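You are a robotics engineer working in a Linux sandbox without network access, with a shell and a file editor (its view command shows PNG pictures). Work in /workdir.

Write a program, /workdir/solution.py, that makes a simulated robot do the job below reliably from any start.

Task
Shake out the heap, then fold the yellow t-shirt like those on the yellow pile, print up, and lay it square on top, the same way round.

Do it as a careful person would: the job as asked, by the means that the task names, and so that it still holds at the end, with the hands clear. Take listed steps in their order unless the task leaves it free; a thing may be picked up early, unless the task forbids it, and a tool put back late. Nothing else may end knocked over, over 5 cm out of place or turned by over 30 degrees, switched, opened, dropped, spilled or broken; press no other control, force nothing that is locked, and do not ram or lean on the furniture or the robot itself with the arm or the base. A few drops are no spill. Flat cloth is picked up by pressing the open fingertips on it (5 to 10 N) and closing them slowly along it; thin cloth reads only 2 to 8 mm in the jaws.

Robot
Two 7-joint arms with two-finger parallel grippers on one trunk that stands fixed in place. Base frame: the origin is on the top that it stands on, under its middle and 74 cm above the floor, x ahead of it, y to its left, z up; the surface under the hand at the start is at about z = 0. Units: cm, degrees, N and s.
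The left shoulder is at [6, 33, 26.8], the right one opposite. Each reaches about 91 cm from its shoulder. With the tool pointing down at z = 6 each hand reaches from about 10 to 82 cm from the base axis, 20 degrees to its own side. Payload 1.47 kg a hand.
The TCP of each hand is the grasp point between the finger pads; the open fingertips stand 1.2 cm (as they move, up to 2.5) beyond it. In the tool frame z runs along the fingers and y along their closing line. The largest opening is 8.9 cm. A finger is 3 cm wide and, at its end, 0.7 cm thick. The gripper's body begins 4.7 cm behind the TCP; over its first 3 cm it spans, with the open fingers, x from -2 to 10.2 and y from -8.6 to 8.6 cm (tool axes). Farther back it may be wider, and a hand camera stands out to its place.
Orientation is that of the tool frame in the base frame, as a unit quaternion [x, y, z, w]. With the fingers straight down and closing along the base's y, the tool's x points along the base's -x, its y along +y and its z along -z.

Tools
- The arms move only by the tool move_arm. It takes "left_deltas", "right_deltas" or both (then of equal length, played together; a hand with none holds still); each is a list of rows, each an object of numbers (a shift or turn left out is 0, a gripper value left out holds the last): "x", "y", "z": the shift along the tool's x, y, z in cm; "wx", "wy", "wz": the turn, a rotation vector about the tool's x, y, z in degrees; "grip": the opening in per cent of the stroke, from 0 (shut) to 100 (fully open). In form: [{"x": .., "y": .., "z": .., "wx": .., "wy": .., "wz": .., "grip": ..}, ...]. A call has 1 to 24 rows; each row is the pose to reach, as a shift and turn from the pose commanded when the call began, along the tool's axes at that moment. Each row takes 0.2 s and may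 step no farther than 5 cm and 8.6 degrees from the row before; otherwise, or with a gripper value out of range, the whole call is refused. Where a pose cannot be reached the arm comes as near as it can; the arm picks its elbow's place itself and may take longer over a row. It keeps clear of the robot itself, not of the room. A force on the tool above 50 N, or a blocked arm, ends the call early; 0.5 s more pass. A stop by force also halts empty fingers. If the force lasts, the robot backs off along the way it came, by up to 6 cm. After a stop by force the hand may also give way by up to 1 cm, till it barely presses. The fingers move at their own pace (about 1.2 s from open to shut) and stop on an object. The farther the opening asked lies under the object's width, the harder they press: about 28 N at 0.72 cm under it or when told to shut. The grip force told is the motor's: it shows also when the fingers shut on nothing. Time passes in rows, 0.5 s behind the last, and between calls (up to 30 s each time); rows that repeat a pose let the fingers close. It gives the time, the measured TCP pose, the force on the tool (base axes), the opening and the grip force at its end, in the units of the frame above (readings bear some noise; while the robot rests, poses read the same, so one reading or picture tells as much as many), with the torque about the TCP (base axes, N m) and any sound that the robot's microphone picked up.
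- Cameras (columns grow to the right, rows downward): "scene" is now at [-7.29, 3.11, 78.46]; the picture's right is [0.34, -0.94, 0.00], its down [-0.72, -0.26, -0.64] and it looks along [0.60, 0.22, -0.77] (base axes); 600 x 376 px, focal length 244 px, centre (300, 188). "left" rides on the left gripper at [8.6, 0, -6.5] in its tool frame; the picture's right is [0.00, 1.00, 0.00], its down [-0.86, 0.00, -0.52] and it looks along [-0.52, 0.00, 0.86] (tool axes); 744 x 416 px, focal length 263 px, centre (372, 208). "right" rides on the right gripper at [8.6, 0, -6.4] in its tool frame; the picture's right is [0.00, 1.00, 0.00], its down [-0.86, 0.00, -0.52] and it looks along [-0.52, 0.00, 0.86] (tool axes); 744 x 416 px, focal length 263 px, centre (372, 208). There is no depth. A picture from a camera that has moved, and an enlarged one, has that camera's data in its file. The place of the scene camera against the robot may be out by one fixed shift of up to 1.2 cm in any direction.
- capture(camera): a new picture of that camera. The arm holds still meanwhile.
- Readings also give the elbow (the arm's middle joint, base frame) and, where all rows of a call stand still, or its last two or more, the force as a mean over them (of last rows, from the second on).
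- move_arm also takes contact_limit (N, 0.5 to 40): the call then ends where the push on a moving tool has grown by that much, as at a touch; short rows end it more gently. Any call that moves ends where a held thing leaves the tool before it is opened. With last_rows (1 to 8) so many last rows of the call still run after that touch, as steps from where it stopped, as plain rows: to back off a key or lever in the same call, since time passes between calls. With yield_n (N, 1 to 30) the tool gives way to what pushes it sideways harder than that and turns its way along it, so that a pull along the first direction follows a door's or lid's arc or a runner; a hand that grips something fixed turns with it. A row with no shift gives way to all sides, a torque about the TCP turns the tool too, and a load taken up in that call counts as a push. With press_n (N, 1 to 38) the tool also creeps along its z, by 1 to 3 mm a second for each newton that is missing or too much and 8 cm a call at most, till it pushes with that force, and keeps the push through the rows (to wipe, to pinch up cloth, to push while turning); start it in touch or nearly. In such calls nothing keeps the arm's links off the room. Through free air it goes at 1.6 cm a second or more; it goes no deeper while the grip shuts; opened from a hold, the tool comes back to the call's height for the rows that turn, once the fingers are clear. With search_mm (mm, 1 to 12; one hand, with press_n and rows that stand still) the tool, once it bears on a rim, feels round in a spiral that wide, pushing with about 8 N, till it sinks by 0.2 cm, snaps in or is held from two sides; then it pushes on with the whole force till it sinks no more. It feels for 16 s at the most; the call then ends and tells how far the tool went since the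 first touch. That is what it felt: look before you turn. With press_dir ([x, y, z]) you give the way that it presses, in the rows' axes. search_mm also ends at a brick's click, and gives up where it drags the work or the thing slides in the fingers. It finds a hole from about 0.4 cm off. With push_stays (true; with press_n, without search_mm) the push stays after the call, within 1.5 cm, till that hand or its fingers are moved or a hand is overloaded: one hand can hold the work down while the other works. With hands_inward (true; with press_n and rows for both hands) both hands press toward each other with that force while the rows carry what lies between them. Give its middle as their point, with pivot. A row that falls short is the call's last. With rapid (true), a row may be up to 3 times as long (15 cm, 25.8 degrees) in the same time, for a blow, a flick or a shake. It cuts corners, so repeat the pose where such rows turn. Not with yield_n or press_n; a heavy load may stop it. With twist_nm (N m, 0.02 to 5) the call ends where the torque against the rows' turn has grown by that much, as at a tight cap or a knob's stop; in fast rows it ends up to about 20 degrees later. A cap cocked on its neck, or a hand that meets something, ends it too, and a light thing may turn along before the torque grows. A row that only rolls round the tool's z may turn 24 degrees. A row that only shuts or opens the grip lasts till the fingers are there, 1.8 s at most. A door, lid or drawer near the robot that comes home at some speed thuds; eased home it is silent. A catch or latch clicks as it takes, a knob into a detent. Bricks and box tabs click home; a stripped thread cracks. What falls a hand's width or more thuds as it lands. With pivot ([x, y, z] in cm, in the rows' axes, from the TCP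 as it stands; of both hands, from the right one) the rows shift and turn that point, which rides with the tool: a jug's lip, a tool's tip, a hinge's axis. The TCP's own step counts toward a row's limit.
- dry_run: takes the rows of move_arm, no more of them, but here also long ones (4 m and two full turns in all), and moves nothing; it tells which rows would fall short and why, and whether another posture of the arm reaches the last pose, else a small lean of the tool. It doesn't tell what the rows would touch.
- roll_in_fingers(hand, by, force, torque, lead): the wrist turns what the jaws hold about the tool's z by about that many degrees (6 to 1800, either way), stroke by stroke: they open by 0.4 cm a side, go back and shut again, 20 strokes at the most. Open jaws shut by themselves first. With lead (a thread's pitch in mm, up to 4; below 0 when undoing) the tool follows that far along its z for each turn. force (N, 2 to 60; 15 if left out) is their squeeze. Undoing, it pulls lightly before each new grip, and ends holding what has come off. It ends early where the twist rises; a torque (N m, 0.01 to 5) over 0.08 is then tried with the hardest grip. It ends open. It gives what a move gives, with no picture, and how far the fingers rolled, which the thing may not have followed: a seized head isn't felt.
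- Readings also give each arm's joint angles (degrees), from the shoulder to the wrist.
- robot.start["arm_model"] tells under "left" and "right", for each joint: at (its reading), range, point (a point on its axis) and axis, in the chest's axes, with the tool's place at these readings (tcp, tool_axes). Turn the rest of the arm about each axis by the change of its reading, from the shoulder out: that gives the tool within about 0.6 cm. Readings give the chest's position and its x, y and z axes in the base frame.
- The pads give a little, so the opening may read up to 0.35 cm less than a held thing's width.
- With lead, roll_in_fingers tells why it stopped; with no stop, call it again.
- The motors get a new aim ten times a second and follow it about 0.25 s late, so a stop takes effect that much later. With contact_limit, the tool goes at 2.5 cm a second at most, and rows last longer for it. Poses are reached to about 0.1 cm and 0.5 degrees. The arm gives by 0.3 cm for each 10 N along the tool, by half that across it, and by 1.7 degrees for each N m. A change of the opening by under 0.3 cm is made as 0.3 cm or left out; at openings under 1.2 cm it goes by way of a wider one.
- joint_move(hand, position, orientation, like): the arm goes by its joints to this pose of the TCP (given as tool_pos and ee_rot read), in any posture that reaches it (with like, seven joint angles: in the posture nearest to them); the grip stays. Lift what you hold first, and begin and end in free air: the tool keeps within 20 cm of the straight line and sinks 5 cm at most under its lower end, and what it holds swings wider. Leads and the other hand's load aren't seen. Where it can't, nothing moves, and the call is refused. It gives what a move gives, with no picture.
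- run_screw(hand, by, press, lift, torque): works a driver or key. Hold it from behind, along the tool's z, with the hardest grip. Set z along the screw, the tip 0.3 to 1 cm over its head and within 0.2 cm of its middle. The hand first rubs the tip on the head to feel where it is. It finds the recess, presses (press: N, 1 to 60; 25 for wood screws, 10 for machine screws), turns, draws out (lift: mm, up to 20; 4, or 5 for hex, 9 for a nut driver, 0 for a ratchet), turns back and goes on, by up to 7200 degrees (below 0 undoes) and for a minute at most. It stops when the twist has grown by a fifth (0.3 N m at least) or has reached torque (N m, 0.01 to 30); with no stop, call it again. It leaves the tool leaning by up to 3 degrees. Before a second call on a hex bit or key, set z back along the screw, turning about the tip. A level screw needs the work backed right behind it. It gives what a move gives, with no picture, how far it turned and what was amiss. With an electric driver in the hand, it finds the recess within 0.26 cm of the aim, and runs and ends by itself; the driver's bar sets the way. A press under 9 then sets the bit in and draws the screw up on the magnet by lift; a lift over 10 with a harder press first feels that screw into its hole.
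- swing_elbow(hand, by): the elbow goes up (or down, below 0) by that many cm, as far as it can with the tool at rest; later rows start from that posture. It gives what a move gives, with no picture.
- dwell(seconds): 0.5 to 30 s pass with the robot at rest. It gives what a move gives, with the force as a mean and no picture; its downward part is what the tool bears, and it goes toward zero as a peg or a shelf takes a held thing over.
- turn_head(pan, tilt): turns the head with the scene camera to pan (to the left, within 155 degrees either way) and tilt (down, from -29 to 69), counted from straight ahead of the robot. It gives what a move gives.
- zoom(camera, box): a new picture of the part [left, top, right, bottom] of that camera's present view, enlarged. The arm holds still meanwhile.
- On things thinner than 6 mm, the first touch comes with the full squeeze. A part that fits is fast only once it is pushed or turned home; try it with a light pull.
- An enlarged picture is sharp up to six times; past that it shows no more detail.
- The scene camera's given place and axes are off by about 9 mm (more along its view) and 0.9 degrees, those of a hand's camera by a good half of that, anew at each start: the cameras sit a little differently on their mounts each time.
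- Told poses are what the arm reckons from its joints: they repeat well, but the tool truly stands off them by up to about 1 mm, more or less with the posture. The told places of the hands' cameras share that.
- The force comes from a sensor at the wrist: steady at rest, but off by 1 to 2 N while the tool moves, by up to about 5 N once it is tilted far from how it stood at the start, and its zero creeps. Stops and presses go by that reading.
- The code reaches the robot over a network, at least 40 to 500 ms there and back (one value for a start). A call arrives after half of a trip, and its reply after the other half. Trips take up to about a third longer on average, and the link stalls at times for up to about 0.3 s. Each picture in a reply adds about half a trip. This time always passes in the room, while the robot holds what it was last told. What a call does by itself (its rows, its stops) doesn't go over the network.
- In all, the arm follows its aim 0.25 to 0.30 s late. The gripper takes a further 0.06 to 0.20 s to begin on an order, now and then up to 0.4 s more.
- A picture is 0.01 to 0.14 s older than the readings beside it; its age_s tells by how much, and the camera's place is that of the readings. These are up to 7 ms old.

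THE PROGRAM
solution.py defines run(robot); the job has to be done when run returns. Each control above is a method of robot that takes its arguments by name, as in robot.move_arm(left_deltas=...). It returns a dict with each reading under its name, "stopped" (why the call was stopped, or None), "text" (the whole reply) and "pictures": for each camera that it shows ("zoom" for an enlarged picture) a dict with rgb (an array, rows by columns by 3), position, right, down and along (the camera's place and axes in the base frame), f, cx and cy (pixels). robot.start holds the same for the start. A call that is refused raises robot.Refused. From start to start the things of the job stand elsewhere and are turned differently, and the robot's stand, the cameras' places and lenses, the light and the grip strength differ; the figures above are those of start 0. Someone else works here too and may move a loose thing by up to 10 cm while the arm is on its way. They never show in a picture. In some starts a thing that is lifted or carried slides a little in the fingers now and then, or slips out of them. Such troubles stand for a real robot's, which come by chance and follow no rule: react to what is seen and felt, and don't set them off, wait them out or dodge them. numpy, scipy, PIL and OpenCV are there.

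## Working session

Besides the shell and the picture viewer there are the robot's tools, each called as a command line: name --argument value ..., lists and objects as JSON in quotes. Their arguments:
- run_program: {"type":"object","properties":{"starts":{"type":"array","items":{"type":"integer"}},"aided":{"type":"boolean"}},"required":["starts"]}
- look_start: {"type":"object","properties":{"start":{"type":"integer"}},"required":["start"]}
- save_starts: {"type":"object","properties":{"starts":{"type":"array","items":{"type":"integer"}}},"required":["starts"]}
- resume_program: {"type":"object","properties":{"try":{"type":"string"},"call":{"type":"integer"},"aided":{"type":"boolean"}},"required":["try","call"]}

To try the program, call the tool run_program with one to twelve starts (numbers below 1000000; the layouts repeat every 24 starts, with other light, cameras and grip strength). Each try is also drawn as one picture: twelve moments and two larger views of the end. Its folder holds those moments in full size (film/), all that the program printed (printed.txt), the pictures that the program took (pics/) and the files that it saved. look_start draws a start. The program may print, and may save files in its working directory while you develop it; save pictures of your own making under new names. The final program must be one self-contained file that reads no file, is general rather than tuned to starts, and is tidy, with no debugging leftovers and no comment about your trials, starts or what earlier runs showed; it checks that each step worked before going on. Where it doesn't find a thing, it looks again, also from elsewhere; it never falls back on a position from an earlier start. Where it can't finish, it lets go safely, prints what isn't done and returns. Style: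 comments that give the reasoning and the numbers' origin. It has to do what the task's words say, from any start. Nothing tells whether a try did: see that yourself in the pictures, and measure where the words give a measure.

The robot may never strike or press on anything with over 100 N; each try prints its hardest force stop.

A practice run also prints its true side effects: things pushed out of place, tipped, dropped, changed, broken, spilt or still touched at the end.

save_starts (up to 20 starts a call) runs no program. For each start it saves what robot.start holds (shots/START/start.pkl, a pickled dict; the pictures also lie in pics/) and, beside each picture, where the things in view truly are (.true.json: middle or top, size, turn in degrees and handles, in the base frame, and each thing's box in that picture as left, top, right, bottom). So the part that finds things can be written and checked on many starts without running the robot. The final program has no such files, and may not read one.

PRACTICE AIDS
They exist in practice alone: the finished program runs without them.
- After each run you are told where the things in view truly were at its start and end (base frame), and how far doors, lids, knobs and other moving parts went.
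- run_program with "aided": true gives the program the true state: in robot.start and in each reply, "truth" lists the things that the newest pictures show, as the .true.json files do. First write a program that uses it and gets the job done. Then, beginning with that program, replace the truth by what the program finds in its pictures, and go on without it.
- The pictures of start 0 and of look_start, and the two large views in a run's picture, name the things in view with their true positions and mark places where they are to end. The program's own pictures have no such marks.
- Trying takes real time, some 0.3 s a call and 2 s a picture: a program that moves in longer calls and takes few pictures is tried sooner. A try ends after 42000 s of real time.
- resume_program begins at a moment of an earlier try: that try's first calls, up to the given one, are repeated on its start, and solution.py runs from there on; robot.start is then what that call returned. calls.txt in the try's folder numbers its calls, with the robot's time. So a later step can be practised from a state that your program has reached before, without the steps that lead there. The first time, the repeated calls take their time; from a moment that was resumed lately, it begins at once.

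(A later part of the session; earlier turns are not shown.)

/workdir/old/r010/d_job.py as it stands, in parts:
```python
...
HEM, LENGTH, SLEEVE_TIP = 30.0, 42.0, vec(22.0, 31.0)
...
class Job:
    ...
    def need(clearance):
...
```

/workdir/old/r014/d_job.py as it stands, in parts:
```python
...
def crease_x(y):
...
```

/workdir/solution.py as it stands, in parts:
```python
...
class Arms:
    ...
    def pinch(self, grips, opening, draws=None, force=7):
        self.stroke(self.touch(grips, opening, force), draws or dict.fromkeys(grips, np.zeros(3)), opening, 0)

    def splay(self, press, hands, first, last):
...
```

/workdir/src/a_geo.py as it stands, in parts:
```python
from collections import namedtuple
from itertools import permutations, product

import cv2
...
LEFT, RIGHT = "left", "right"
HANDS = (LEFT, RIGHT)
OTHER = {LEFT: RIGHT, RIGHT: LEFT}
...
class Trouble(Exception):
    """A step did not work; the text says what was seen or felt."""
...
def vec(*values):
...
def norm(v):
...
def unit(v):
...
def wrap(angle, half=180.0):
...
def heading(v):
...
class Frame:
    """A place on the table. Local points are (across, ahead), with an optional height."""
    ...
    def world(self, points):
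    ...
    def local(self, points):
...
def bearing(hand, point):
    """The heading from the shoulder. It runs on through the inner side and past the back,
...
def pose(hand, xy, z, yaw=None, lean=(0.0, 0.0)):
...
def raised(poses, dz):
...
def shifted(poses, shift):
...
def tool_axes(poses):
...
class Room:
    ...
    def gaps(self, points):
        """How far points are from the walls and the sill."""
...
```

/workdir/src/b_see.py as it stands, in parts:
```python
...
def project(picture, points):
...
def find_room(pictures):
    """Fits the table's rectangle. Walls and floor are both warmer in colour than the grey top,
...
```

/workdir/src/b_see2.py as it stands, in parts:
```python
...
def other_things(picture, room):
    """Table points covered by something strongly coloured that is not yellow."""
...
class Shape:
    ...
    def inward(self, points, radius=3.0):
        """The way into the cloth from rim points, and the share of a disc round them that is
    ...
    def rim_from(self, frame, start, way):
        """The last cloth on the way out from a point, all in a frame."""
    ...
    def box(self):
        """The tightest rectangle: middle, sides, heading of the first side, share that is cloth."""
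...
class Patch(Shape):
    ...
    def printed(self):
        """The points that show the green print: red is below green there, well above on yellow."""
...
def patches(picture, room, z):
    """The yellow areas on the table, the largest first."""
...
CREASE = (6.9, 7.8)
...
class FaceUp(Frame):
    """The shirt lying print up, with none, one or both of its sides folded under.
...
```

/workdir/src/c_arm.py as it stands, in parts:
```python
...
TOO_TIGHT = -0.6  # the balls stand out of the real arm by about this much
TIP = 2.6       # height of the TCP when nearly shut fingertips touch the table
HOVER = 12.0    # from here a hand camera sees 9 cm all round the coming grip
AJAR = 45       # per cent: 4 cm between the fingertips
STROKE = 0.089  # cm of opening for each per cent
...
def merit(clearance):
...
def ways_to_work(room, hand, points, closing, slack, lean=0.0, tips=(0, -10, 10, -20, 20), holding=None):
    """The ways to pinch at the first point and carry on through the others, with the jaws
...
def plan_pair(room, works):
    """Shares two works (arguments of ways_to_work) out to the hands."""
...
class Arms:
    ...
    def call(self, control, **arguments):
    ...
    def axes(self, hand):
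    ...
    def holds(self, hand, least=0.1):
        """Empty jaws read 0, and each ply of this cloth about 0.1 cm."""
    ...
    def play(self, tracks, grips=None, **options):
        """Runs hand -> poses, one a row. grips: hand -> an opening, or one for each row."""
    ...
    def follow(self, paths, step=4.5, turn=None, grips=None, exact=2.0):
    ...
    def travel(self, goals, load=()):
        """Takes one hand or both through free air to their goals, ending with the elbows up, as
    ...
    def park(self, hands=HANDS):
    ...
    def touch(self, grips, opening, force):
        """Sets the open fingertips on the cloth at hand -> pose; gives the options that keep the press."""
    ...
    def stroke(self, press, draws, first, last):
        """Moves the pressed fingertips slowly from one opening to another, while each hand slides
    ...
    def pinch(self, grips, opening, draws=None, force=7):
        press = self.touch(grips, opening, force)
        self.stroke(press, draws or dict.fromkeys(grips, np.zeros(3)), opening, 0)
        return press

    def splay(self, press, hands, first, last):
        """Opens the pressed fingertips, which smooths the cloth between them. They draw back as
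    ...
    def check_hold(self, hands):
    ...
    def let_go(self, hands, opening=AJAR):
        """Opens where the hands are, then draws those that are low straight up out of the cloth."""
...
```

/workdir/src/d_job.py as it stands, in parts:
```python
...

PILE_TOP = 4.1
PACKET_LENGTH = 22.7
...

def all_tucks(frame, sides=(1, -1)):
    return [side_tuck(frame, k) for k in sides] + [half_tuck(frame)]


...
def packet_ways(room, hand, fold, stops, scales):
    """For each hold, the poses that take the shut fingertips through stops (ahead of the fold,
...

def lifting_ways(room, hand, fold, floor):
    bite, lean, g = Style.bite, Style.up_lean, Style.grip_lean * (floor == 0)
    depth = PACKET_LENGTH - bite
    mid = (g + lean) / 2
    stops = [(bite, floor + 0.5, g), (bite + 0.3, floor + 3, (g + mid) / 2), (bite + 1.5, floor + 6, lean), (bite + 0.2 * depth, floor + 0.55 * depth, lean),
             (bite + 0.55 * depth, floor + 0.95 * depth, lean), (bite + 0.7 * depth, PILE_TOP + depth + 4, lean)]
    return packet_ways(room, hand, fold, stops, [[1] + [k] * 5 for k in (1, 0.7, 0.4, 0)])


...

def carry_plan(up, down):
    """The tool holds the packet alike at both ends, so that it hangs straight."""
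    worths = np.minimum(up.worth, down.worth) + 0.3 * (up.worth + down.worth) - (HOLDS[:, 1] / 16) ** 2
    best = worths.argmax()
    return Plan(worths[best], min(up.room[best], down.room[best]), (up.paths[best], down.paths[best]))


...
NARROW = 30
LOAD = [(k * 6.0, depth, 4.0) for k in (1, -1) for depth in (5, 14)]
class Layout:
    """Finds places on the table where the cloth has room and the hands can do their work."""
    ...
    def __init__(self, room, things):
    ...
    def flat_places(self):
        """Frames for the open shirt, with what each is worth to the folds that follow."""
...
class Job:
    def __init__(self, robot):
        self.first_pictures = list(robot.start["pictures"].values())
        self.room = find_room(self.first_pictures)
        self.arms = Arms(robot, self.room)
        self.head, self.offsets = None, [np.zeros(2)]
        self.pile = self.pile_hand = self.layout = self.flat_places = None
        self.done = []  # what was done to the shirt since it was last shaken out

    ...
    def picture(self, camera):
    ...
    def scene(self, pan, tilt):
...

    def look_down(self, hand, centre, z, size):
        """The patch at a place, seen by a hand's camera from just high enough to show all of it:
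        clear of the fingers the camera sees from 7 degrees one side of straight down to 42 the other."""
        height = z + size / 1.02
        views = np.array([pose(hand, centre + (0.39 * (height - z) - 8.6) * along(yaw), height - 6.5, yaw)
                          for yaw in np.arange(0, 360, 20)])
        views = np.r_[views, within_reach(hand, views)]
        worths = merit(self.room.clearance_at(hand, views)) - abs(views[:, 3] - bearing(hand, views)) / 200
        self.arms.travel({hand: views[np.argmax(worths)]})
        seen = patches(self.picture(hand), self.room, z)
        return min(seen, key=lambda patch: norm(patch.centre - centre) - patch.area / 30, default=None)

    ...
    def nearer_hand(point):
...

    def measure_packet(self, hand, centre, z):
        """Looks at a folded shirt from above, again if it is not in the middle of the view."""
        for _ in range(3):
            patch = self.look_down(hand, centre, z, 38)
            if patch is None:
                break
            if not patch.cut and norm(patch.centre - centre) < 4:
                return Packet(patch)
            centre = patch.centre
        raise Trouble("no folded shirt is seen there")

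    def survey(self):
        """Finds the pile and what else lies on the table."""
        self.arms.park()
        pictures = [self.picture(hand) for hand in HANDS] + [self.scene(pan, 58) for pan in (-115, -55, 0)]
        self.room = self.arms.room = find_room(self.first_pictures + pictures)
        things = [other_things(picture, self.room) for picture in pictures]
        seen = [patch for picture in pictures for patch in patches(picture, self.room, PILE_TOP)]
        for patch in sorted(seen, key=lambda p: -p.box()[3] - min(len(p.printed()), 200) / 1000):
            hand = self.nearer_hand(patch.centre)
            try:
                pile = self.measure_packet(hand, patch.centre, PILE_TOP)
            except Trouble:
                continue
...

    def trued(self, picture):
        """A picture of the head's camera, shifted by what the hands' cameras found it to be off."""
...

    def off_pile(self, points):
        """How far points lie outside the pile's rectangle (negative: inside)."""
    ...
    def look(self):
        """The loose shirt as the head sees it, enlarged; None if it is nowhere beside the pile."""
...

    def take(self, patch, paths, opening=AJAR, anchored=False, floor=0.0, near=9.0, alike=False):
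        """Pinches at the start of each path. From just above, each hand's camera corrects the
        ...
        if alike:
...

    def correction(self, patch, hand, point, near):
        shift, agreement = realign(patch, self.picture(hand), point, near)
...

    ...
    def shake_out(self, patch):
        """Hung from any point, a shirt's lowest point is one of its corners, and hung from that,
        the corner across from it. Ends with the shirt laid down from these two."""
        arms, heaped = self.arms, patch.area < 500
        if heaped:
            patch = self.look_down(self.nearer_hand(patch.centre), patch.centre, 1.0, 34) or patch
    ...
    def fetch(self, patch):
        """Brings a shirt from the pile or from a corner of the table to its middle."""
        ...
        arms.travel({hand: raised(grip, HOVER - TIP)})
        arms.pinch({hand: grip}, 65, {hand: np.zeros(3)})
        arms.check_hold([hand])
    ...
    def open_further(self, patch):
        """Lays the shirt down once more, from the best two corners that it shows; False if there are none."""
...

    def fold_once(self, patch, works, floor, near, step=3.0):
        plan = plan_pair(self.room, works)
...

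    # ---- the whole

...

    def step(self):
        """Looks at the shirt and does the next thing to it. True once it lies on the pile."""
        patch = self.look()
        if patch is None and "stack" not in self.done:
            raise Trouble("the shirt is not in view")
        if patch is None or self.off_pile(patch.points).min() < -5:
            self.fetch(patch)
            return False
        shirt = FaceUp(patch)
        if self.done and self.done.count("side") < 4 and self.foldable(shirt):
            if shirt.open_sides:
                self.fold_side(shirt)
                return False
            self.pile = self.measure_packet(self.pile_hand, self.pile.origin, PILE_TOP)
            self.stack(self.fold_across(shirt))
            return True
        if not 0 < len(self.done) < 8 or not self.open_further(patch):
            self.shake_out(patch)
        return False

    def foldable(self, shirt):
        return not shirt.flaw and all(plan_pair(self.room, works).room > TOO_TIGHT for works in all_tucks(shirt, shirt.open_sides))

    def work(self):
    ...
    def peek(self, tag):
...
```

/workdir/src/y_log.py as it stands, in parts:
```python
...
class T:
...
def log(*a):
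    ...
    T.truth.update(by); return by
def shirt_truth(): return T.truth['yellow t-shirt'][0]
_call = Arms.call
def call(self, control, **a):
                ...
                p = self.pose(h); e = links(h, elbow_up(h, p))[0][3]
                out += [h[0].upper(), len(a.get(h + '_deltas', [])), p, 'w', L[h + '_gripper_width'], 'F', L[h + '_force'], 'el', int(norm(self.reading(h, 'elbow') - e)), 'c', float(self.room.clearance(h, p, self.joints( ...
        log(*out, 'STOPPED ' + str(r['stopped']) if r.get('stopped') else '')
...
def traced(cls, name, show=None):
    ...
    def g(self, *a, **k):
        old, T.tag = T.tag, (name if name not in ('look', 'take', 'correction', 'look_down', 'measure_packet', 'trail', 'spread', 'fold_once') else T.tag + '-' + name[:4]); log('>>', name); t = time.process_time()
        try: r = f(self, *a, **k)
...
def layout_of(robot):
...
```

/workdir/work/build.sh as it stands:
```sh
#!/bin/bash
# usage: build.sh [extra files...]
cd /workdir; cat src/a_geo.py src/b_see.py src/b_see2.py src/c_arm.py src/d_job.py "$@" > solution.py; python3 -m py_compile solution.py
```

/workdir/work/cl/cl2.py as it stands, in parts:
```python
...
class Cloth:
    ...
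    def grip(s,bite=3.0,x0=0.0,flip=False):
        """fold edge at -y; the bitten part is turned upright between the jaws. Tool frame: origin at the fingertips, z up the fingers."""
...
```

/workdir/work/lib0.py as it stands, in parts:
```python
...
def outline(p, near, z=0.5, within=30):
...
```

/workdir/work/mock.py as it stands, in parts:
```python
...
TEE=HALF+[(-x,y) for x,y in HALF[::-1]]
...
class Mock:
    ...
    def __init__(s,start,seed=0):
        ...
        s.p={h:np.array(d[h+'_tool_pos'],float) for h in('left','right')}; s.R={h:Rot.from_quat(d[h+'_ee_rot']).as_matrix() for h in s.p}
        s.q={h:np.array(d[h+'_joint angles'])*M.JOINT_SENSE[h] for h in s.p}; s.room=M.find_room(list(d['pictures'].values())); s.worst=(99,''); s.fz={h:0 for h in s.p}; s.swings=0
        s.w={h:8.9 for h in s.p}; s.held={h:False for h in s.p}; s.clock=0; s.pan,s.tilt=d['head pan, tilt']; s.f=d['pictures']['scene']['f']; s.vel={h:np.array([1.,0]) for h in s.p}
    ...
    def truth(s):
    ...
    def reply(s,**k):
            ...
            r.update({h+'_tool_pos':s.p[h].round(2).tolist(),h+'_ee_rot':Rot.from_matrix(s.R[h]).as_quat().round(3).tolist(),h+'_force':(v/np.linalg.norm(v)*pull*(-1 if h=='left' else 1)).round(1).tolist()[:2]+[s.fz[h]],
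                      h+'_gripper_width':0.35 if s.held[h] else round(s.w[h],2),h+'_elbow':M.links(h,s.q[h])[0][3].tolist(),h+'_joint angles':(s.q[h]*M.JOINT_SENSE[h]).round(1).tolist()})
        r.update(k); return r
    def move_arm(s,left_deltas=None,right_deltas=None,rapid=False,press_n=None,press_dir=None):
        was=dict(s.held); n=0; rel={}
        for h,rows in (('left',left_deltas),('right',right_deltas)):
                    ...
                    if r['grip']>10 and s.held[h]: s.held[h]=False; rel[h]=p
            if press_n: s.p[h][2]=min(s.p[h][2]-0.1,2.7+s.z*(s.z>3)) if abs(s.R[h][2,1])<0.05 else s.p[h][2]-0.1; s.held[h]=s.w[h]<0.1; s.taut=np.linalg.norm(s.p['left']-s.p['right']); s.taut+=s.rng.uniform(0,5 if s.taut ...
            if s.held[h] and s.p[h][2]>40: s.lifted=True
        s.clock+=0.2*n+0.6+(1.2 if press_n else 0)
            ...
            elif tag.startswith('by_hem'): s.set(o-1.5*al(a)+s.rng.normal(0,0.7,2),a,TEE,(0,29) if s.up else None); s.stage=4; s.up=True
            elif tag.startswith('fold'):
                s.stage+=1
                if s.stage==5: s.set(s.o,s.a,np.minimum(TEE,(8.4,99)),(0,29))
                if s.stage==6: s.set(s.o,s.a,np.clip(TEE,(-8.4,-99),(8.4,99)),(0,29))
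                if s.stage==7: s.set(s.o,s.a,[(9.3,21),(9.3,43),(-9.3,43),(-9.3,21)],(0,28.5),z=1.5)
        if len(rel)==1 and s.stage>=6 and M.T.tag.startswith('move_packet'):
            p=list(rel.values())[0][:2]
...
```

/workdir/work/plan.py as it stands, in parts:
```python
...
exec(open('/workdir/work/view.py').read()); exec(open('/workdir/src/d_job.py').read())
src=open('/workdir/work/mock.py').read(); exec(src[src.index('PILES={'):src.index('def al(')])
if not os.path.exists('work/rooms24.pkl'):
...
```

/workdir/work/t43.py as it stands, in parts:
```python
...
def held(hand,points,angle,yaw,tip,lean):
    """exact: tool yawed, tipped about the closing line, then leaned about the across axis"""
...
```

View /workdir/work/a.png

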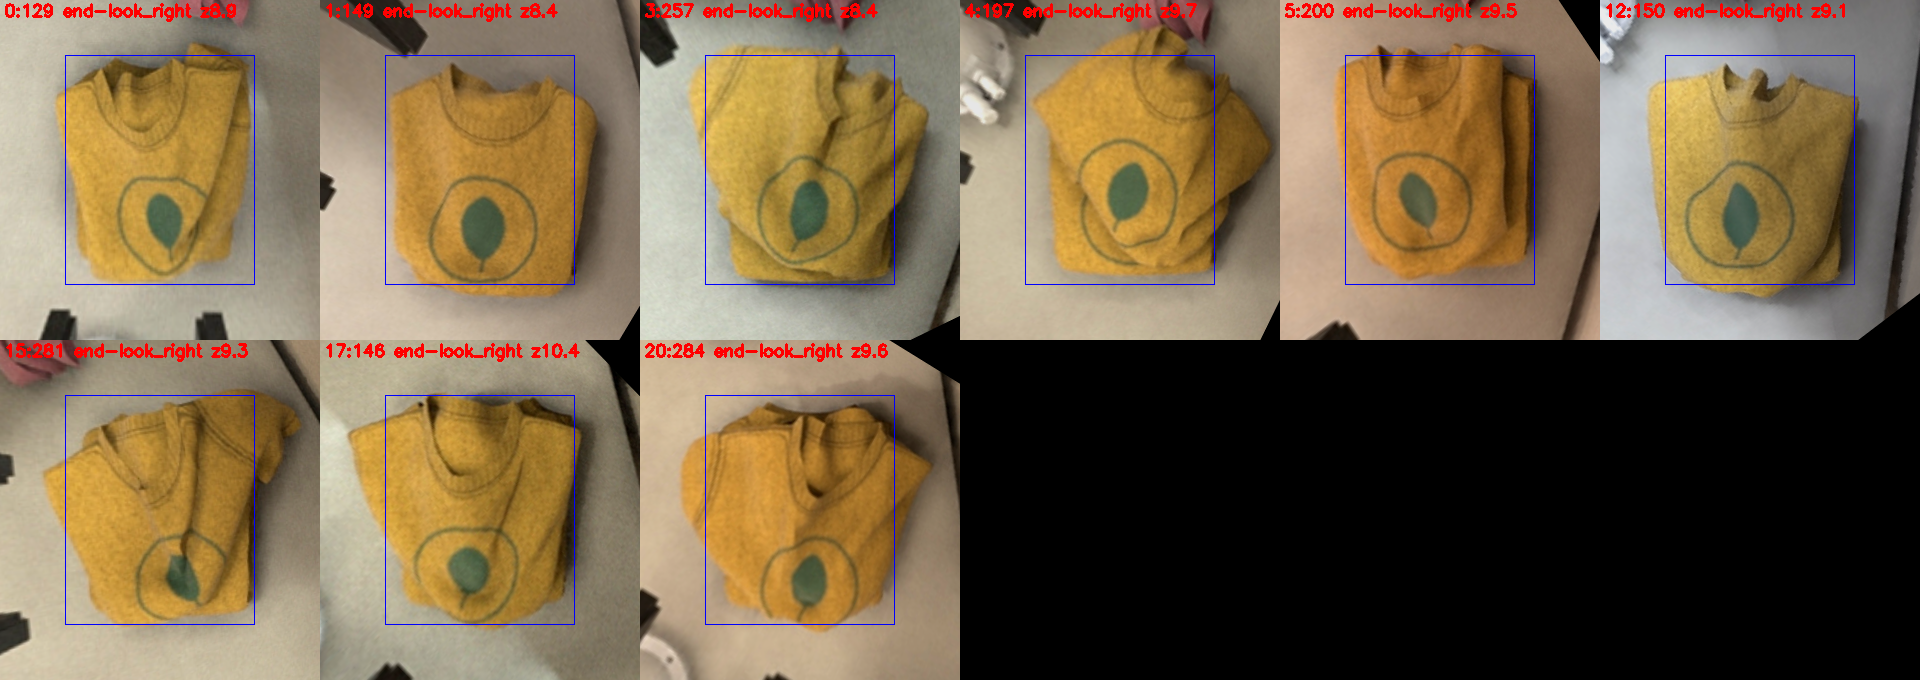

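```bash
cd /workdir; python3 - <<'EOF'
p='src/d_job.py'; s=open(p).read()

a=s.index("PILE_TOP = 4.1"); b=s.index("def all_tucks")
s=s[:a]+'''PILE_TOP = 4.1        # two folded shirts
PACKET_LENGTH = 22.7  # the pile's shirts measure 21.4 cm, and a laid packet ends about 1 cm shorter than folded
FOLD_LINE = LENGTH - PACKET_LENGTH
# A doubled body with its flap is 8 plies in the jaws; without the flap it is 4.
ALL_LAYERS = 0.62
# Opening and press for a pinch through all layers, and what is tried next if it takes too few.
DEEP_PINCHES = ((65, 7), (85, 10), (100, 10))
HALF_INSET, HALF_LEAN = 2.0, 10


def side_tuck(frame, side, hem=0.0, shoulder=41.6):
    """Both hands' works to fold a side under. They pinch the crease at hem and shoulder, lift it
    till the flap hangs free, and lay it down toward the flap, which so trails under the body."""
    tracks = []
    for y, lift in ((hem + 1.8, 10.0), (shoulder - 1.8, 14.5)):
        out, z = np.transpose([(0, 0), (-3, 4), (-lift - 2, lift), (2 - lift, lift - 2), (-1.5, 2.3), (1, 0.9)])
        tracks.append(np.c_[side * (crease_x(y) + out - AJAR * STROKE / 2), y + 0 * z, TIP + z])
    # The hands draw apart by 1 cm, which keeps the crease straight.
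    gap = tracks[1] - tracks[0]
    span = norm(gap[0]) + vec(0, 1, 1, 1, 1, 0.5)
    spread = (span - norm(gap))[:, None] / 2 * unit(gap[0])
    return [(frame.world(track), frame.angle - 90 * side, 15) for track in (tracks[0] - spread, tracks[1] + spread)]


def half_tuck(frame, sides=(-7.5, 7.5), y=FOLD_LINE, opening=DEEP_PINCHES[0][0]):
    """The same across the strip, with the hem as the flap. The jaws close exactly along the strip,
    and the hands lean apart, as they are wider than their grips are far from each other."""
    bite = opening * STROKE / 2
    depth, lift = PACKET_LENGTH - bite, y - bite + 2
    ahead, z = np.transpose([(0, 0), (3, 4), (depth + 2, lift), (depth - 2, lift - 2), (1.5, 3.2), (-1, 1.8)])
    return [(frame.world(np.c_[x - k * HALF_INSET + 0 * z, y + ahead, TIP + z]), frame.angle, 0,
             -k * HALF_LEAN * frame.axes[0], (0, -5, 5, -10, 10)) for k, x in zip((-1, 1), sides)]


'''+s[b:]

a=s.index("def lifting_ways"); b=s.index("def carry_plan")
s=s[:a]+'''BITES = ((60, 3.8), (75, 4.8))  # opening, and how much of the packet it takes; the second after a poor first
LAY_LEAN, OVERHANG = 50, 2.0


def lifting_ways(room, hand, fold, bite=BITES[0][1]):
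    """The packet is stood up on its collar end. At the grip the tool leans by 8 degrees,
    so that one finger stands on the packet and the other on the table."""
    depth = PACKET_LENGTH - bite
    stops = [(bite, 0.5, 8), (bite + 0.3, 3, 8), (bite + 1.5, 6, 8), (bite + 0.2 * depth, 0.55 * depth, 4),
             (bite + 0.55 * depth, 0.95 * depth, 0), (bite + 0.7 * depth, PILE_TOP + depth + 4, 0)]
    return packet_ways(room, hand, fold, stops, [np.ones(6)])


def laying_ways(room, hand, fold, bite=BITES[0][1]):
    """The collar end is set down a little too far, and drawn into its place as the fold comes down."""
    lean, end, depth = LAY_LEAN, bite - 0.5, PACKET_LENGTH - bite
    back, last = end + depth + OVERHANG - 2.5 * np.sin(np.radians(lean)), min(lean, 45)
    stops = np.array([(back, depth + 4, 0), (back, depth + 3, lean), (back, depth - 0.5, lean),
                      (end + 0.5 * depth - 0.5, 0.7 * depth - 1, lean), (end + 2.5, 3.8, last), (end, 1.4, last),
                      (end - 4, 3.5, last)]) + (0, PILE_TOP, 0)
    scales = ((1, 1), (1, 0.6), (1, 0.2), (0.6, 0.6), (0.6, 0), (0, 0))
    return packet_ways(room, hand, fold, stops, [np.r_[a, a, a, (a + b) / 2, b, b, b] for a, b in scales])


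'''+s[b:]

s=s.replace("""        self.pile = self.pile_hand = self.layout = self.flat_places = None
""","""        self.pile = self.pile_views = self.pile_hand = self.layout = self.flat_places = None
""")
s=s.replace("def look_down(self, hand, centre, z, size):","def look_down(self, hand, centre, z, size, turn=0):")
s=s.replace('''        clear of the fingers the camera sees from 7 degrees one side of straight down to 42 the other."""''','''        clear of the fingers the camera sees from 7 degrees one side of straight down to 42 the other.
        turn is the side that the camera should be on, counted from the bearing."""''')
s=s.replace("- abs(views[:, 3] - bearing(hand, views)) / 200","- abs(views[:, 3] - bearing(hand, views) - turn) / (50 if turn else 200)")
s=s.replace("def measure_packet(self, hand, centre, z):","def measure_packet(self, hand, centre, z, turn=0):")
s=s.replace("patch = self.look_down(hand, centre, z, 38)","patch = self.look_down(hand, centre, z, 38, turn)")

a=s.index("    def survey(self):"); b=s.index("    def trued(self")
s=s[:a]+'''    def find_pile(self, pictures):
        """The first yellow patch that proves from near to be a square packet, and the hand that saw it."""
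        seen = [patch for picture in pictures for patch in patches(picture, self.room, PILE_TOP)]
        for patch in sorted(seen, key=lambda p: -p.box()[3] - min(len(p.printed()), 200) / 1000):
            hand = self.nearer_hand(patch.centre)
            try:
                pile = self.measure_packet(hand, patch.centre, PILE_TOP)
            except Trouble:
                continue
            if pile.fill > 0.87:
                return pile, hand
        return None, None

    def survey(self):
        """Finds the pile and what else lies on the table, and where the shirt can be folded."""
        pictures = []
        for views in (((-115, 58), (-55, 58), (0, 58)), ((-150, 50), (-85, 66), (-25, 45), (55, 58), (115, 58))):
            self.arms.park()
            fresh = [self.picture(hand) for hand in HANDS] + [self.scene(*view) for view in views]
            pictures += fresh
            self.room = self.arms.room = find_room(self.first_pictures + pictures)
            self.pile, self.pile_hand = self.find_pile(fresh)
            if self.pile:
                break
        else:
            raise Trouble("the yellow pile was not found")
        patch = self.pile.patch
        things = [other_things(picture, self.room) for picture in pictures + [patch.picture]]
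        self.layout = Layout(self.room, np.concatenate(things + [patch.points[::23], patch.outline[::6]]))
        down, self.flat_places = laying_ways(self.room, self.pile_hand, self.pile_fold()), []
        for worth, frame in self.layout.flat_places():
            up = lifting_ways(self.room, self.pile_hand, Frame(frame.world((0, FOLD_LINE)), frame.angle))
            self.flat_places.append((worth + 0.5 * carry_plan(up, down).worth, frame))
        self.arms.park()

    def measure_pile(self):
        """Two looks with the hand turned opposite ways, so that the error of the camera's mount cancels."""
        first = self.measure_packet(self.pile_hand, self.pile.origin, PILE_TOP, 90)
        second = self.measure_packet(self.pile_hand, first.origin, PILE_TOP, -90)
        self.pile_views, self.pile = (first, second), copy(second)
        Frame.__init__(self.pile, (first.origin + second.origin) / 2, first.angle + wrap(second.angle - first.angle) / 2)

'''+s[b:]

a=s.index("    def take(self"); b=s.index("    def correction(")
s=s[:a]+'''    def hover(self, patch, grips, near):
        """Goes over the grips, where each hand's camera tells how far the place is to be corrected."""
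        self.arms.travel({hand: raised(grip, HOVER - TIP) for hand, grip in grips.items()})
        return {hand: self.correction(patch, hand, grip[:2], near) for hand, grip in grips.items()}

    def take(self, patch, paths, opening=AJAR, crease=False):
        """Pinches at the start of each path; a hand that comes up empty tries farther in.
        At a crease the finger on the body's side keeps its place, and both hands are corrected
        alike, so that the crease keeps its direction. Gives the corrections."""
        arms = self.arms
        draws = {h: crease * unit(path[1, :2] - path[0, :2]) * opening * STROKE / 2 for h, path in paths.items()}
        starts = {hand: shifted(path[0], -draws[hand]) for hand, path in paths.items()}
        shifts = self.hover(patch, starts, 11.0 if crease else 9.0)
        if crease:
            shifts = dict.fromkeys(shifts, np.mean(list(shifts.values()), 0))
        empty = list(paths)
        for deeper in (0.0, 1.0, 2.0):
            grips = {h: shifted(starts[h], shifts[h] + deeper * patch.inward(starts[h][:2], 5.0)[0]) for h in empty}
            arms.pinch(grips, opening, {hand: np.r_[draws[hand], 0] for hand in empty})
            empty = [hand for hand in empty if not arms.holds(hand)]
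            if not empty:
                return shifts
            arms.let_go(empty, opening)
        raise Trouble("the cloth would not be pinched")

'''+s[b:]
s=s.replace("arms.pinch({hand: grip}, 65, {hand: np.zeros(3)})","arms.pinch({hand: grip}, 65)")

a=s.index("    def fold_once(self"); b=s.index("    # ---- the whole")
s=s[:a]+'''    def plan_fold(self, works):
        plan = plan_pair(self.room, works)
        need(plan.room)
        return plan.paths

    def tuck(self, paths):
        """Lifts the pinched crease, lays it down over its flap and lets go."""
        self.arms.follow({hand: path[1:3] for hand, path in paths.items()}, 4.0)
        self.peek("hang")
        self.arms.follow({hand: path[3:] for hand, path in paths.items()}, 3.0)
        self.arms.check_hold(HANDS)
        self.arms.let_go(HANDS, NARROW)

    def fold_side(self, shirt):
        k, patch = shirt.open_sides[0], shirt.patch
        hem, shoulder = (patch.rim_from(shirt, vec(k * crease_x(y), y), vec(0, way))[1] for y, way in ((8, -1), (34, 1)))
        self.done.append("side")
        paths = self.plan_fold(side_tuck(shirt, k, hem, shoulder))
        shifts = self.take(patch, paths, crease=True)
        self.tuck({hand: shifted(path, shifts[hand]) for hand, path in paths.items()})
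        self.arms.park()

    def fold_across(self, shirt):
        """Folds the hem half under, and gives the packet's middle. Flaps that are not caught in the
        pinch would swing open as the strip hangs, so a thin pinch is smoothed out and made anew."""
        arms, patch, y = self.arms, shirt.patch, shirt.neck - PACKET_LENGTH
        sides = [patch.rim_from(shirt, vec(0, y), vec(k, 0))[0] for k in (-1, 1)]
        self.done.append("across")
        paths = self.plan_fold(half_tuck(shirt, sides, y))
        shift = np.mean(list(self.hover(patch, {hand: path[0] for hand, path in paths.items()}, 26.0).values()), 0)
        grips = {hand: shifted(raised(path[0], 0.3), shift) for hand, path in paths.items()}
        for opening, force in DEEP_PINCHES:
            arms.pinch(grips, opening, force=force)
            if all(arms.holds(hand, ALL_LAYERS) for hand in HANDS) or (opening, force) == DEEP_PINCHES[-1]:
                break
            arms.splay({"press_n": 4}, HANDS, 0, opening)
        arms.check_hold(HANDS)
        # The way up and down depends on how much cloth the jaws have gathered.
        for track, *_ in half_tuck(shirt, sides, y, opening):
            paths[min(HANDS, key=lambda hand: norm(paths[hand][0, :2] - track[0, :2]))][:, :3] = track
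        self.tuck({hand: shifted(path, shift) for hand, path in paths.items()})
        return shirt.world((0, y + PACKET_LENGTH / 2))

    # ---- stacking

    def pile_fold(self):
        return Frame(self.pile.world((0, -PACKET_LENGTH / 2)), self.pile.angle)

    def carry(self, packet):
        """Takes the packet by the middle of its fold, as only one hand reaches the pile, and lays it there."""
        arms, hand, goal = self.arms, self.pile_hand, self.pile_fold()
        first = self.done.count("stack") == 1
        opening, bite = BITES[0 if first else 1]
        plan = carry_plan(lifting_ways(self.room, hand, packet.fold, bite), laying_ways(self.room, hand, goal, bite))
        need(plan.room)
        up, down = plan.paths
        # The inner finger keeps its place on the packet while the outer one sweeps the fold in.
        closing = tool_axes(up[0])[:, 1]
        draw = closing * np.sign(closing[:2] @ packet.axes[1]) * (1, 1, -1) * opening * STROKE / 2
        start = up[0] - np.r_[draw, 0, 0, 0]
        shift = self.hover(packet.patch, {hand: start}, 12.0)[hand]
        arms.pinch({hand: shifted(start, shift)}, opening, {hand: draw})
        if not arms.holds(hand, ALL_LAYERS if first else 0.1):
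            raise Trouble("the pinch has not taken all of the packet's layers")
        arms.follow({hand: shifted(up[1:], shift)}, 3.5)
        arms.check_hold([hand])
        self.peek("lifted")
        arms.travel({hand: down[0]}, LOAD)
        arms.check_hold([hand])
        self.done.append("laid")
        arms.follow({hand: down[:2]}, 3.5)
        self.peek("over")
        arms.follow({hand: down[2:-1]}, 2.5)
        # The lower finger stays clear of the pile as the jaws open, and is drawn out level.
        rise = 0.3 + 1.6 * abs(arms.axes(hand)[2, 1])
        back, z = np.transpose([(0.2, 0.3 * rise), (0.5, 0.7 * rise), (1, rise), (1.3, rise), (2.3, rise + 0.5),
                                (3.5, rise + 0.7), (4.7, rise + 1.2), (5, 5.5), (5, 9.5)])
        arms.play({hand: arms.pose(hand) + np.c_[np.outer(-back, goal.axes[1]), z, np.zeros((len(z), 3))]}, {hand: 36})

    def smooth(self, y=7.0):
        """Hanging from one point leaves the collar drawn together; two fingertips stroke it apart."""
        arms, hand = self.arms, self.pile_hand
        ways = ways_to_work(self.room, hand, self.pile.world([(0, y, PILE_TOP + TIP + 1)] * 2), self.pile.angle + 90, 15)
        best = np.argmax(merit(ways.rooms) - ways.costs)
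        if ways.rooms[best] > TOO_TIGHT:
            arms.travel({hand: raised(ways.paths[best, 0], 8)})
            arms.splay(arms.touch({hand: ways.paths[best, 0]}, 50, 4), [hand], 50, 90)
            arms.let_go([hand], 90)

    def flaw_on_pile(self):
        """What is amiss with the shirt on the pile, seen from where the bare pile was seen; or None."""
        for bare, turn in zip(self.pile_views[::-1], (-90, 90)):
            patch = self.look_down(self.pile_hand, self.pile.origin, PILE_TOP, 38, turn)
        return None

    def stack(self, middle):
        """True if the packet there is neat, and then lies well on the pile."""
        self.done.append("stack")
        self.arms.park([OTHER[self.pile_hand]])
        packet = self.measure_packet(self.pile_hand, middle, 1.5)
        self.carry(packet)
        self.smooth()
        flaw = self.flaw_on_pile()
        self.arms.park()
        return not flaw

'''+s[b:]

a=s.index("    def step(self):"); b=s.index("    def foldable(")
s=s[:a]+'''    def step(self):
        """Looks at the shirt and does the next thing to it. True once it lies well on the pile."""
        patch, done = self.look(), self.done
        if patch is None and "laid" not in done:
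            raise Trouble("the shirt is not in view")
        if patch is None or self.off_pile(patch.points).min() < -5:
            self.fetch(patch)
            return False
        if "across" in done and done.count("stack") < 3 and patch.area < 550:
            return self.stack(patch.centre)
        shirt = FaceUp(patch)
        if done and done.count("side") < 4 and done.count("across") < 3 and self.foldable(shirt):
            if shirt.open_sides:
                self.fold_side(shirt)
                return False
            self.measure_pile()
            return self.stack(self.fold_across(shirt))
        if not 0 < len(done) < 8 or not self.open_further(patch):
            self.shake_out(patch)
        return False

'''+s[b:]
open(p,'w').write(s)
p='src/a_geo.py'; s=open(p).read()
s=s.replace("from collections import namedtuple\n","from collections import namedtuple\nfrom copy import copy\n")
open(p,'w').write(s)
EOF
work/build.sh; sed -n '/def recover/,$p' src/d_job.py
```

```text
    def recover(self):
        """Sets down whatever is held, and clears the view."""
        arms = self.arms
        low = [hand for hand in HANDS if arms.pose(hand)[2] < 16]
        high = [hand for hand in HANDS if arms.holds(hand) and hand not in low]
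        if low + high[1:]:
            arms.let_go(low + high[1:])
        arms.park([hand for hand in HANDS if hand not in high[:1]])
        if high:
            self.done = []
            self.set_down(high[0])

    def step(self):
        """Looks at the shirt and does the next thing to it. True once it lies well on the pile."""
        patch, done = self.look(), self.done
        if patch is None and "laid" not in done:
            raise Trouble("the shirt is not in view")
        if patch is None or self.off_pile(patch.points).min() < -5:
            self.fetch(patch)
            return False
        if "across" in done and done.count("stack") < 3 and patch.area < 550:
            return self.stack(patch.centre)
        shirt = FaceUp(patch)
        if done and done.count("side") < 4 and done.count("across") < 3 and self.foldable(shirt):
            if shirt.open_sides:
                self.fold_side(shirt)
                return False
            self.measure_pile()
            return self.stack(self.fold_across(shirt))
        if not 0 < len(done) < 8 or not self.open_further(patch):
            self.shake_out(patch)
        return False

    def foldable(self, shirt):
        return not shirt.flaw and all(plan_pair(self.room, works).room > TOO_TIGHT for works in all_tucks(shirt, shirt.open_sides))

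    def work(self):
        self.survey()
        troubled = False
        for _ in range(30):
            try:
                if troubled:
                    self.recover()
                troubled = False
                if self.step():
                    return
            except Trouble as trouble:
                print("trying again:", trouble)
                troubled = True
        raise Trouble("the shirt is not folded and on the pile")

    def peek(self, tag):
        pass
```

```bash
cd /workdir; python3 - <<'EOF'
p='src/c_arm.py'; s=open(p).read()
s=s.replace('''        press = self.touch(grips, opening, force)
        self.stroke(press, draws or dict.fromkeys(grips, np.zeros(3)), opening, 0)
        return press
''','''        self.stroke(self.touch(grips, opening, force), draws or dict.fromkeys(grips, np.zeros(3)), opening, 0)
''')
open(p,'w').write(s)
p='src/d_job.py'; s=open(p).read()
s=s.replace('''        arms, heaped = self.arms, patch.area < 500
''','''        arms, heaped, self.done = self.arms, patch.area < 500, []
''')
open(p,'w').write(s)
p='src/y_log.py'; s=open(p).read()
s=s.replace("def shirt_truth(): return T.truth['yellow t-shirt'][0]","def shirt_truth(): return T.truth.get('yellow t-shirt', [dict(top_z=-1)])[0]")
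s=s.replace("'w', L[h + '_gripper_width'],","'w', str(L[h + '_gripper_width']),")
s=s.replace("'measure_packet', 'trail', 'spread', 'fold_once')","'measure_packet', 'trail', 'spread', 'hover')")
open(p,'w').write(s)
EOF
cat > src/z17.py <<'EOF'
for n in ('survey', 'look', 'take', 'shake_out', 'trail', 'spread', 'fold_side', 'fold_across', 'carry', 'smooth', 'flaw_on_pile', 'measure_pile', 'recover', 'look_down', 'by_hem', 'by_sleeves', 'by_diagonal', 'fetch', 'set_down'): traced(Job, n)
traced(Job, 'best_carry', lambda r: [r[LEFT][[0, -1]], r[RIGHT][[0, -1]]])
traced(Job, 'measure_packet', lambda p: [p.origin, float(p.angle), p.width, p.length, str(round(p.fill, 3)), 'print', p.local(np.median(p.patch.printed(), 0)), 'widths', np.ptp(p.sides, axis=1), 'top', shirt_truth()['top_z']])
traced(Arms, 'joint_plan', lambda r: [float(r[0]), len(r[1])])
_foldable = Job.foldable
def foldable(self, s):
    r = _foldable(self, s)
    if s.misfit < 0.95 or r: log('   FACE', s.origin, float(s.angle), 'mis', str(round(s.misfit, 2)), 'open', s.open_sides, 'neck', s.neck, 'gap', s.gaps.max(), s.flaw, r, *[np.array([s.patch.rim_from(s, vec(0, y), vec(k, 0))[0] for y in (3, 12, 21, 30, 38)]) for k in (-1, 1)])
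    return r
Job.foldable = foldable
def hours(): return (time.time() - T.t0) / 3600 if not hasattr(T.job.arms.robot, 'swings') else T.job.arms.last['clock'] / 170
T.out, T.second = [], False
_step, _recover = Job.step, Job.recover
def step(self):
    if hours() > (2.75 if T.second else 3.0 if 'side' in self.done else 2.6): raise RuntimeError('out of time')
    return _step(self)
def recover(self):
    T.fails = getattr(T, 'fails', 0) + 1
    if T.fails > 6: raise RuntimeError('too many troubles')
    _recover(self)
Job.step, Job.recover = step, recover
def peek(self, tag):
    if tag == 'hang' and self.done[-1] != 'across': return
    old, T.tag = T.tag, tag
    try:
        p = self.arms.pose(RIGHT); self.picture(RIGHT)
        if tag == 'hang': self.picture(LEFT); p = (p + self.arms.pose(LEFT)) / 2
        pan = float(np.clip(np.round(heading(p[:2]) / 20) * 20, -150, 150))
        pic = self.scene(*((pan, 58) if abs(pan) > 30 else (0, 58)))
        c = project(pic, p[:3] - (0, 0, 11))
        box = np.clip(np.r_[c - (100, 63), c + (100, 63)], 0, (600, 376, 600, 376)).astype(int)
        if box[2] - box[0] > 30 and box[3] - box[1] > 30: self.arms.call('zoom', camera='scene', box=box.tolist())
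    finally: T.tag = old
Job.peek = peek
def result(job, tag):
    t = shirt_truth(); T.out.append(f"{tag}{round(t['top_z'] - 4.1, 1)}")
    if 'corners' in t:
        p = max(T.truth['folded yellow t-shirt'], key=lambda t: t['centre'][2]); f = Frame(p['centre'][:2], p['yaw'] + 90)
        log('RESULT', tag, 'corners', f.local(np.array(t['corners'])), 'own', f.local(np.array(t['own_corners'])), 'neck', f.local(np.array(t['neck'])), 'top', t['top_z'], 'pile err', f.local(job.pile.origin), float(wrap(job.pile.angle - f.angle)))
def glance(job, tag):
    T.tag = tag; job.look_down(RIGHT, job.pile.origin, PILE_TOP, 38, -90); result(job, tag)
def stack(self, middle):
    self.done.append('stack'); self.arms.park([OTHER[self.pile_hand]]); T.tag = 'packet'
    packet = self.measure_packet(self.pile_hand, middle, 1.5); T.out.append(f"w{packet.width:.1f}x{packet.length:.1f}/{shirt_truth()['top_z']}")
    self.carry(packet); glance(self, 'laid')
    self.smooth(); self.flaw_on_pile(); result(self, 'smoothed')
    if hours() < 3.1:
        self.smooth(-6.0); glance(self, 'again')
    self.arms.park()
    if hours() < 2.6:
        T.second = True; return False
    return True
Job.stack = stack
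A, B = (6.9, 7.8), (7.35, 7.35)
P0, P1, P2, P3 = ((45, 14), (65, 7), (85, 10), (100, 10)), ((65, 7), (85, 10), (100, 14)), ((80, 7), (100, 10), (70, 16)), ((65, 12), (100, 7), (80, 16))
PLANS = {  # crease, pinches, inset, lay lean, overhang
    2: (A, P1, 2, 55, 2), 7: (A, P2, 2, 0, 7), 11: (B, P0, 2, 30, 2), 13: (A, P3, 3, 55, 7), 16: (B, P1, 3, 0, 2), 18: (A, P2, 3, 30, 7),
    6: (A, P1, 2, 55, 7), 9: (B, P2, 2, 55, 2), 10: (A, P0, 3, 0, 7), 14: (A, P3, 2, 0, 2), 21: (B, P3, 2, 30, 7), 23: (A, P1, 3, 30, 2)}
def run(robot):
    global CREASE, DEEP_PINCHES, HALF_INSET, HALF_LEAN, LAY_LEAN, OVERHANG
    s = layout_of(robot); CREASE, DEEP_PINCHES, HALF_INSET, LAY_LEAN, OVERHANG = PLANS.get(s, PLANS[2]); HALF_LEAN = 10 if HALF_INSET == 2 else 15
    log('layout', s, PLANS.get(s)); T.job = job = Job(robot)
    _survey = job.survey
    def survey():
        _survey(); log('room', job.room.angle, job.room.low, job.room.high); log('pile truth', T.truth.get('folded yellow t-shirt'))
        log('places', [(round(float(w), 1), int(f.angle), f.world((0, 21)).round().tolist()) for w, f in job.flat_places])
    job.survey = survey
    try:
        job.work(); log('DONE', job.done)
    except Exception as e:
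        log(traceback.format_exc()); print('failed:', repr(e)[:100])
        try: T.tag = 'fail'; job.scene(0, 58)
        except Exception: pass
    print(*job.done, *T.out); log('NEEDS', sorted(T.needs)[:6])
EOF
python3 - <<'EOF'
p='/workdir/work/mock.py'; s=open(p).read()
s=s.replace("h+'_gripper_width':0.35 if s.held[h]","h+'_gripper_width':s.thick if s.held[h]")
s=s.replace("s.worst=(99,'');","s.worst=(99,''); s.thick=0.4;")
s=s.replace("s.lifted=False\n            if s.held[h] and s.p[h][2]>40","s.lifted=False; s.thick=0.8 if s.stage>=6 and s.rng.random()<0.75 else 0.4\n            if s.held[h] and s.p[h][2]>40")
s=s.replace("np.minimum(TEE,(8.4,99))","np.minimum(TEE,(7.5,99))").replace("np.clip(TEE,(-8.4,-99),(8.4,99))","np.clip(TEE,(-7.5,-99),(7.5,99))")
s=s.replace("elif tag.startswith('fold'):","elif tag.startswith('fold') and not press_n:")
s=s.replace("M.T.tag.startswith('move_packet')","M.T.tag.startswith('carry')")
s=s.replace("def move_arm(s,left_deltas=None,right_deltas=None,rapid=False,press_n=None,press_dir=None):","def move_arm(s,left_deltas=None,right_deltas=None,rapid=False,press_n=None,press_dir=None):\n        assert press_n is None or type(press_n) in (int,float)")
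open(p,'w').write(s)
EOF
work/build.sh src/y_log.py src/z17.py; export OMP_NUM_THREADS=1; (python3 work/mock.py 2 > /tmp/m1.txt 2>&1 & python3 work/mock.py 6 > /tmp/m2.txt 2>&1; wait); cat /tmp/m1.txt /tmp/m2.txt; grep -A14 ">> fold_across" /tmp/mock/2/log.txt | sed 's/F \[[^]]*\]//g' | cut -c1-330
```

```text
--- 2
failed: RuntimeError('out of time')
heap sleeves hem hem sleeves hem sleeves
   clock 446 cpu 50 swings 25 dev 7.5 worst (-1.6, 'left shake_out-spre 207')
--- 6
trying again: there is no room for the arms there
failed: RuntimeError('out of time')
heap sleeves hem hem sleeves hem sleeves hem
   clock 462 cpu 64 swings 39 dev 12.7 worst (0.0, 'right by_hem-spre 289')
```

```bash
cd /workdir; grep "FACE\|^places\|TROUBLE" /tmp/mock/2/log.txt /tmp/mock/6/log.txt | cut -c1-330
```

```text
/tmp/mock/2/log.txt:places [(1.4, -180, [37.0, 8.0]), (1.3, -165, [38.0, 12.0]), (-0.4, -150, [37.0, 9.0]), (-2.4, -135, [40.0, -0.0]), (0.7, -120, [42.0, 1.0]), (1.2, -105, [38.0, 6.0]), (0.8, -90, [42.0, 8.0]), (0.8, -75, [36.0, 3.0]), (-3.5, -60, [40.0, 5.0]), (-3.2, -45, [40.0, 7.0]), (-1.5, -30, [39.0, 7.0]), (1.6, -15, [41
/tmp/mock/2/log.txt:   FACE [20.5, 3.4] 3.8 mis 0.2 open [1, -1] neck 43.6 gap 0.10000000149011612 it does not lie straight False [-15.4, -15.6, -15.5, -22.2, -17.0] [15.3, 15.6, 15.7, 22.6, 17.0]
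/tmp/mock/2/log.txt:   FACE [20.6, 4.1] -0.8 mis 0.24 open [1, -1] neck 43.7 gap 0.10000000149011612 it does not lie straight False [-15.4, -15.5, -15.6, -22.2, -16.8] [15.5, 15.5, 15.6, 22.2, 17.1]
/tmp/mock/2/log.txt:   FACE [20.9, 12.3] -12.8 mis 0.2 open [1, -1] neck 43.7 gap 0.10000000149011612 it does not lie straight False [-15.3, -15.5, -15.6, -22.4, -16.9] [15.3, 15.6, 15.6, 22.3, 17.1]
/tmp/mock/2/log.txt:   FACE [59.4, 8.5] -179.6 mis 0.43 open [1, -1] neck 44.2 gap 0.699999988079071 its print does not show in its place False [-15.6, -15.6, -15.3, -21.2, -17.4] [15.3, 15.6, 15.9, 23.0, 17.5]
/tmp/mock/2/log.txt:   FACE [20.8, 2.8] 0.0 mis 0.19 open [1, -1] neck 43.6 gap 0.10000000149011612 it does not lie straight False [-15.2, -15.5, -15.7, -22.6, -16.6] [15.6, 15.4, 15.7, 22.2, 16.8]
/tmp/mock/2/log.txt:   FACE [20.4, 4.6] 2.6 mis 0.21 open [1, -1] neck 43.8 gap 0.20000000298023224 it does not lie straight False [-15.4, -15.5, -15.6, -22.2, -16.8] [15.5, 15.4, 15.6, 22.3, 16.9]
/tmp/mock/6/log.txt:places [(-19.5, -180, [8.0, 1.0]), (-1.8, -165, [32.0, 3.0]), (-3.4, -150, [35.0, 3.0]), (-3.0, -135, [39.0, 1.0]), (-4.6, -120, [34.0, 4.0]), (1.8, -105, [33.0, 3.0]), (1.2, -90, [34.0, 2.0]), (2.7, -75, [30.0, 2.0]), (-4.6, -60, [34.0, 7.0]), (-9.6, -45, [34.0, 4.0]), (-13.1, -30, [33.0, 1.0]), (-6.6, -15, 
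/tmp/mock/6/log.txt:   FACE [40.7, 27.6] -106.9 mis 0.19 open [1, -1] neck 43.7 gap 0.0 it does not lie straight False [-15.4, -15.7, -15.6, -22.2, -16.8] [15.3, 15.5, 15.5, 22.5, 16.8]
/tmp/mock/6/log.txt:   FACE [40.8, 28.6] -104.6 mis 0.27 open [1, -1] neck 43.8 gap 0.30000001192092896 its print does not show in its place False [-15.3, -15.6, -15.9, -23.1, -17.1] [15.6, 15.6, 15.3, 21.5, 16.8]
/tmp/mock/6/log.txt:   FACE [17.8, -7.8] 31.9 mis 0.18 open [1, -1] neck 43.6 gap 0.20000000298023224 it does not lie straight False [-15.2, -15.4, -15.6, -22.4, -16.6] [15.4, 15.6, 15.7, 22.2, 17.0]
/tmp/mock/6/log.txt:<< TROUBLE best_carry there is no room for the arms there
/tmp/mock/6/log.txt:<< TROUBLE by_sleeves there is no room for the arms there
/tmp/mock/6/log.txt:   FACE [17.8, -7.8] 31.9 mis 0.18 open [1, -1] neck 43.6 gap 0.20000000298023224 it does not lie straight False [-15.2, -15.4, -15.6, -22.4, -16.6] [15.4, 15.6, 15.7, 22.2, 17.0]
/tmp/mock/6/log.txt:   FACE [18.3, -10.2] 28.1 mis 0.2 open [1, -1] neck 43.7 gap 0.30000001192092896 it does not lie straight False [-15.3, -15.5, -15.6, -22.2, -16.7] [15.5, 15.6, 15.7, 22.3, 17.2]
/tmp/mock/6/log.txt:   FACE [18.8, -5.4] 32.6 mis 0.19 open [1, -1] neck 43.6 gap 0.20000000298023224 it does not lie straight False [-15.6, -15.6, -15.8, -22.4, -16.8] [15.3, 15.5, 15.5, 22.2, 16.7]
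/tmp/mock/6/log.txt:   FACE [31.1, 27.3] -77.2 mis 0.2 open [1, -1] neck 43.6 gap 0.10000000149011612 it does not lie straight False [-15.4, -15.5, -15.7, -22.5, -16.8] [15.5, 15.5, 15.4, 22.1, 16.8]
```

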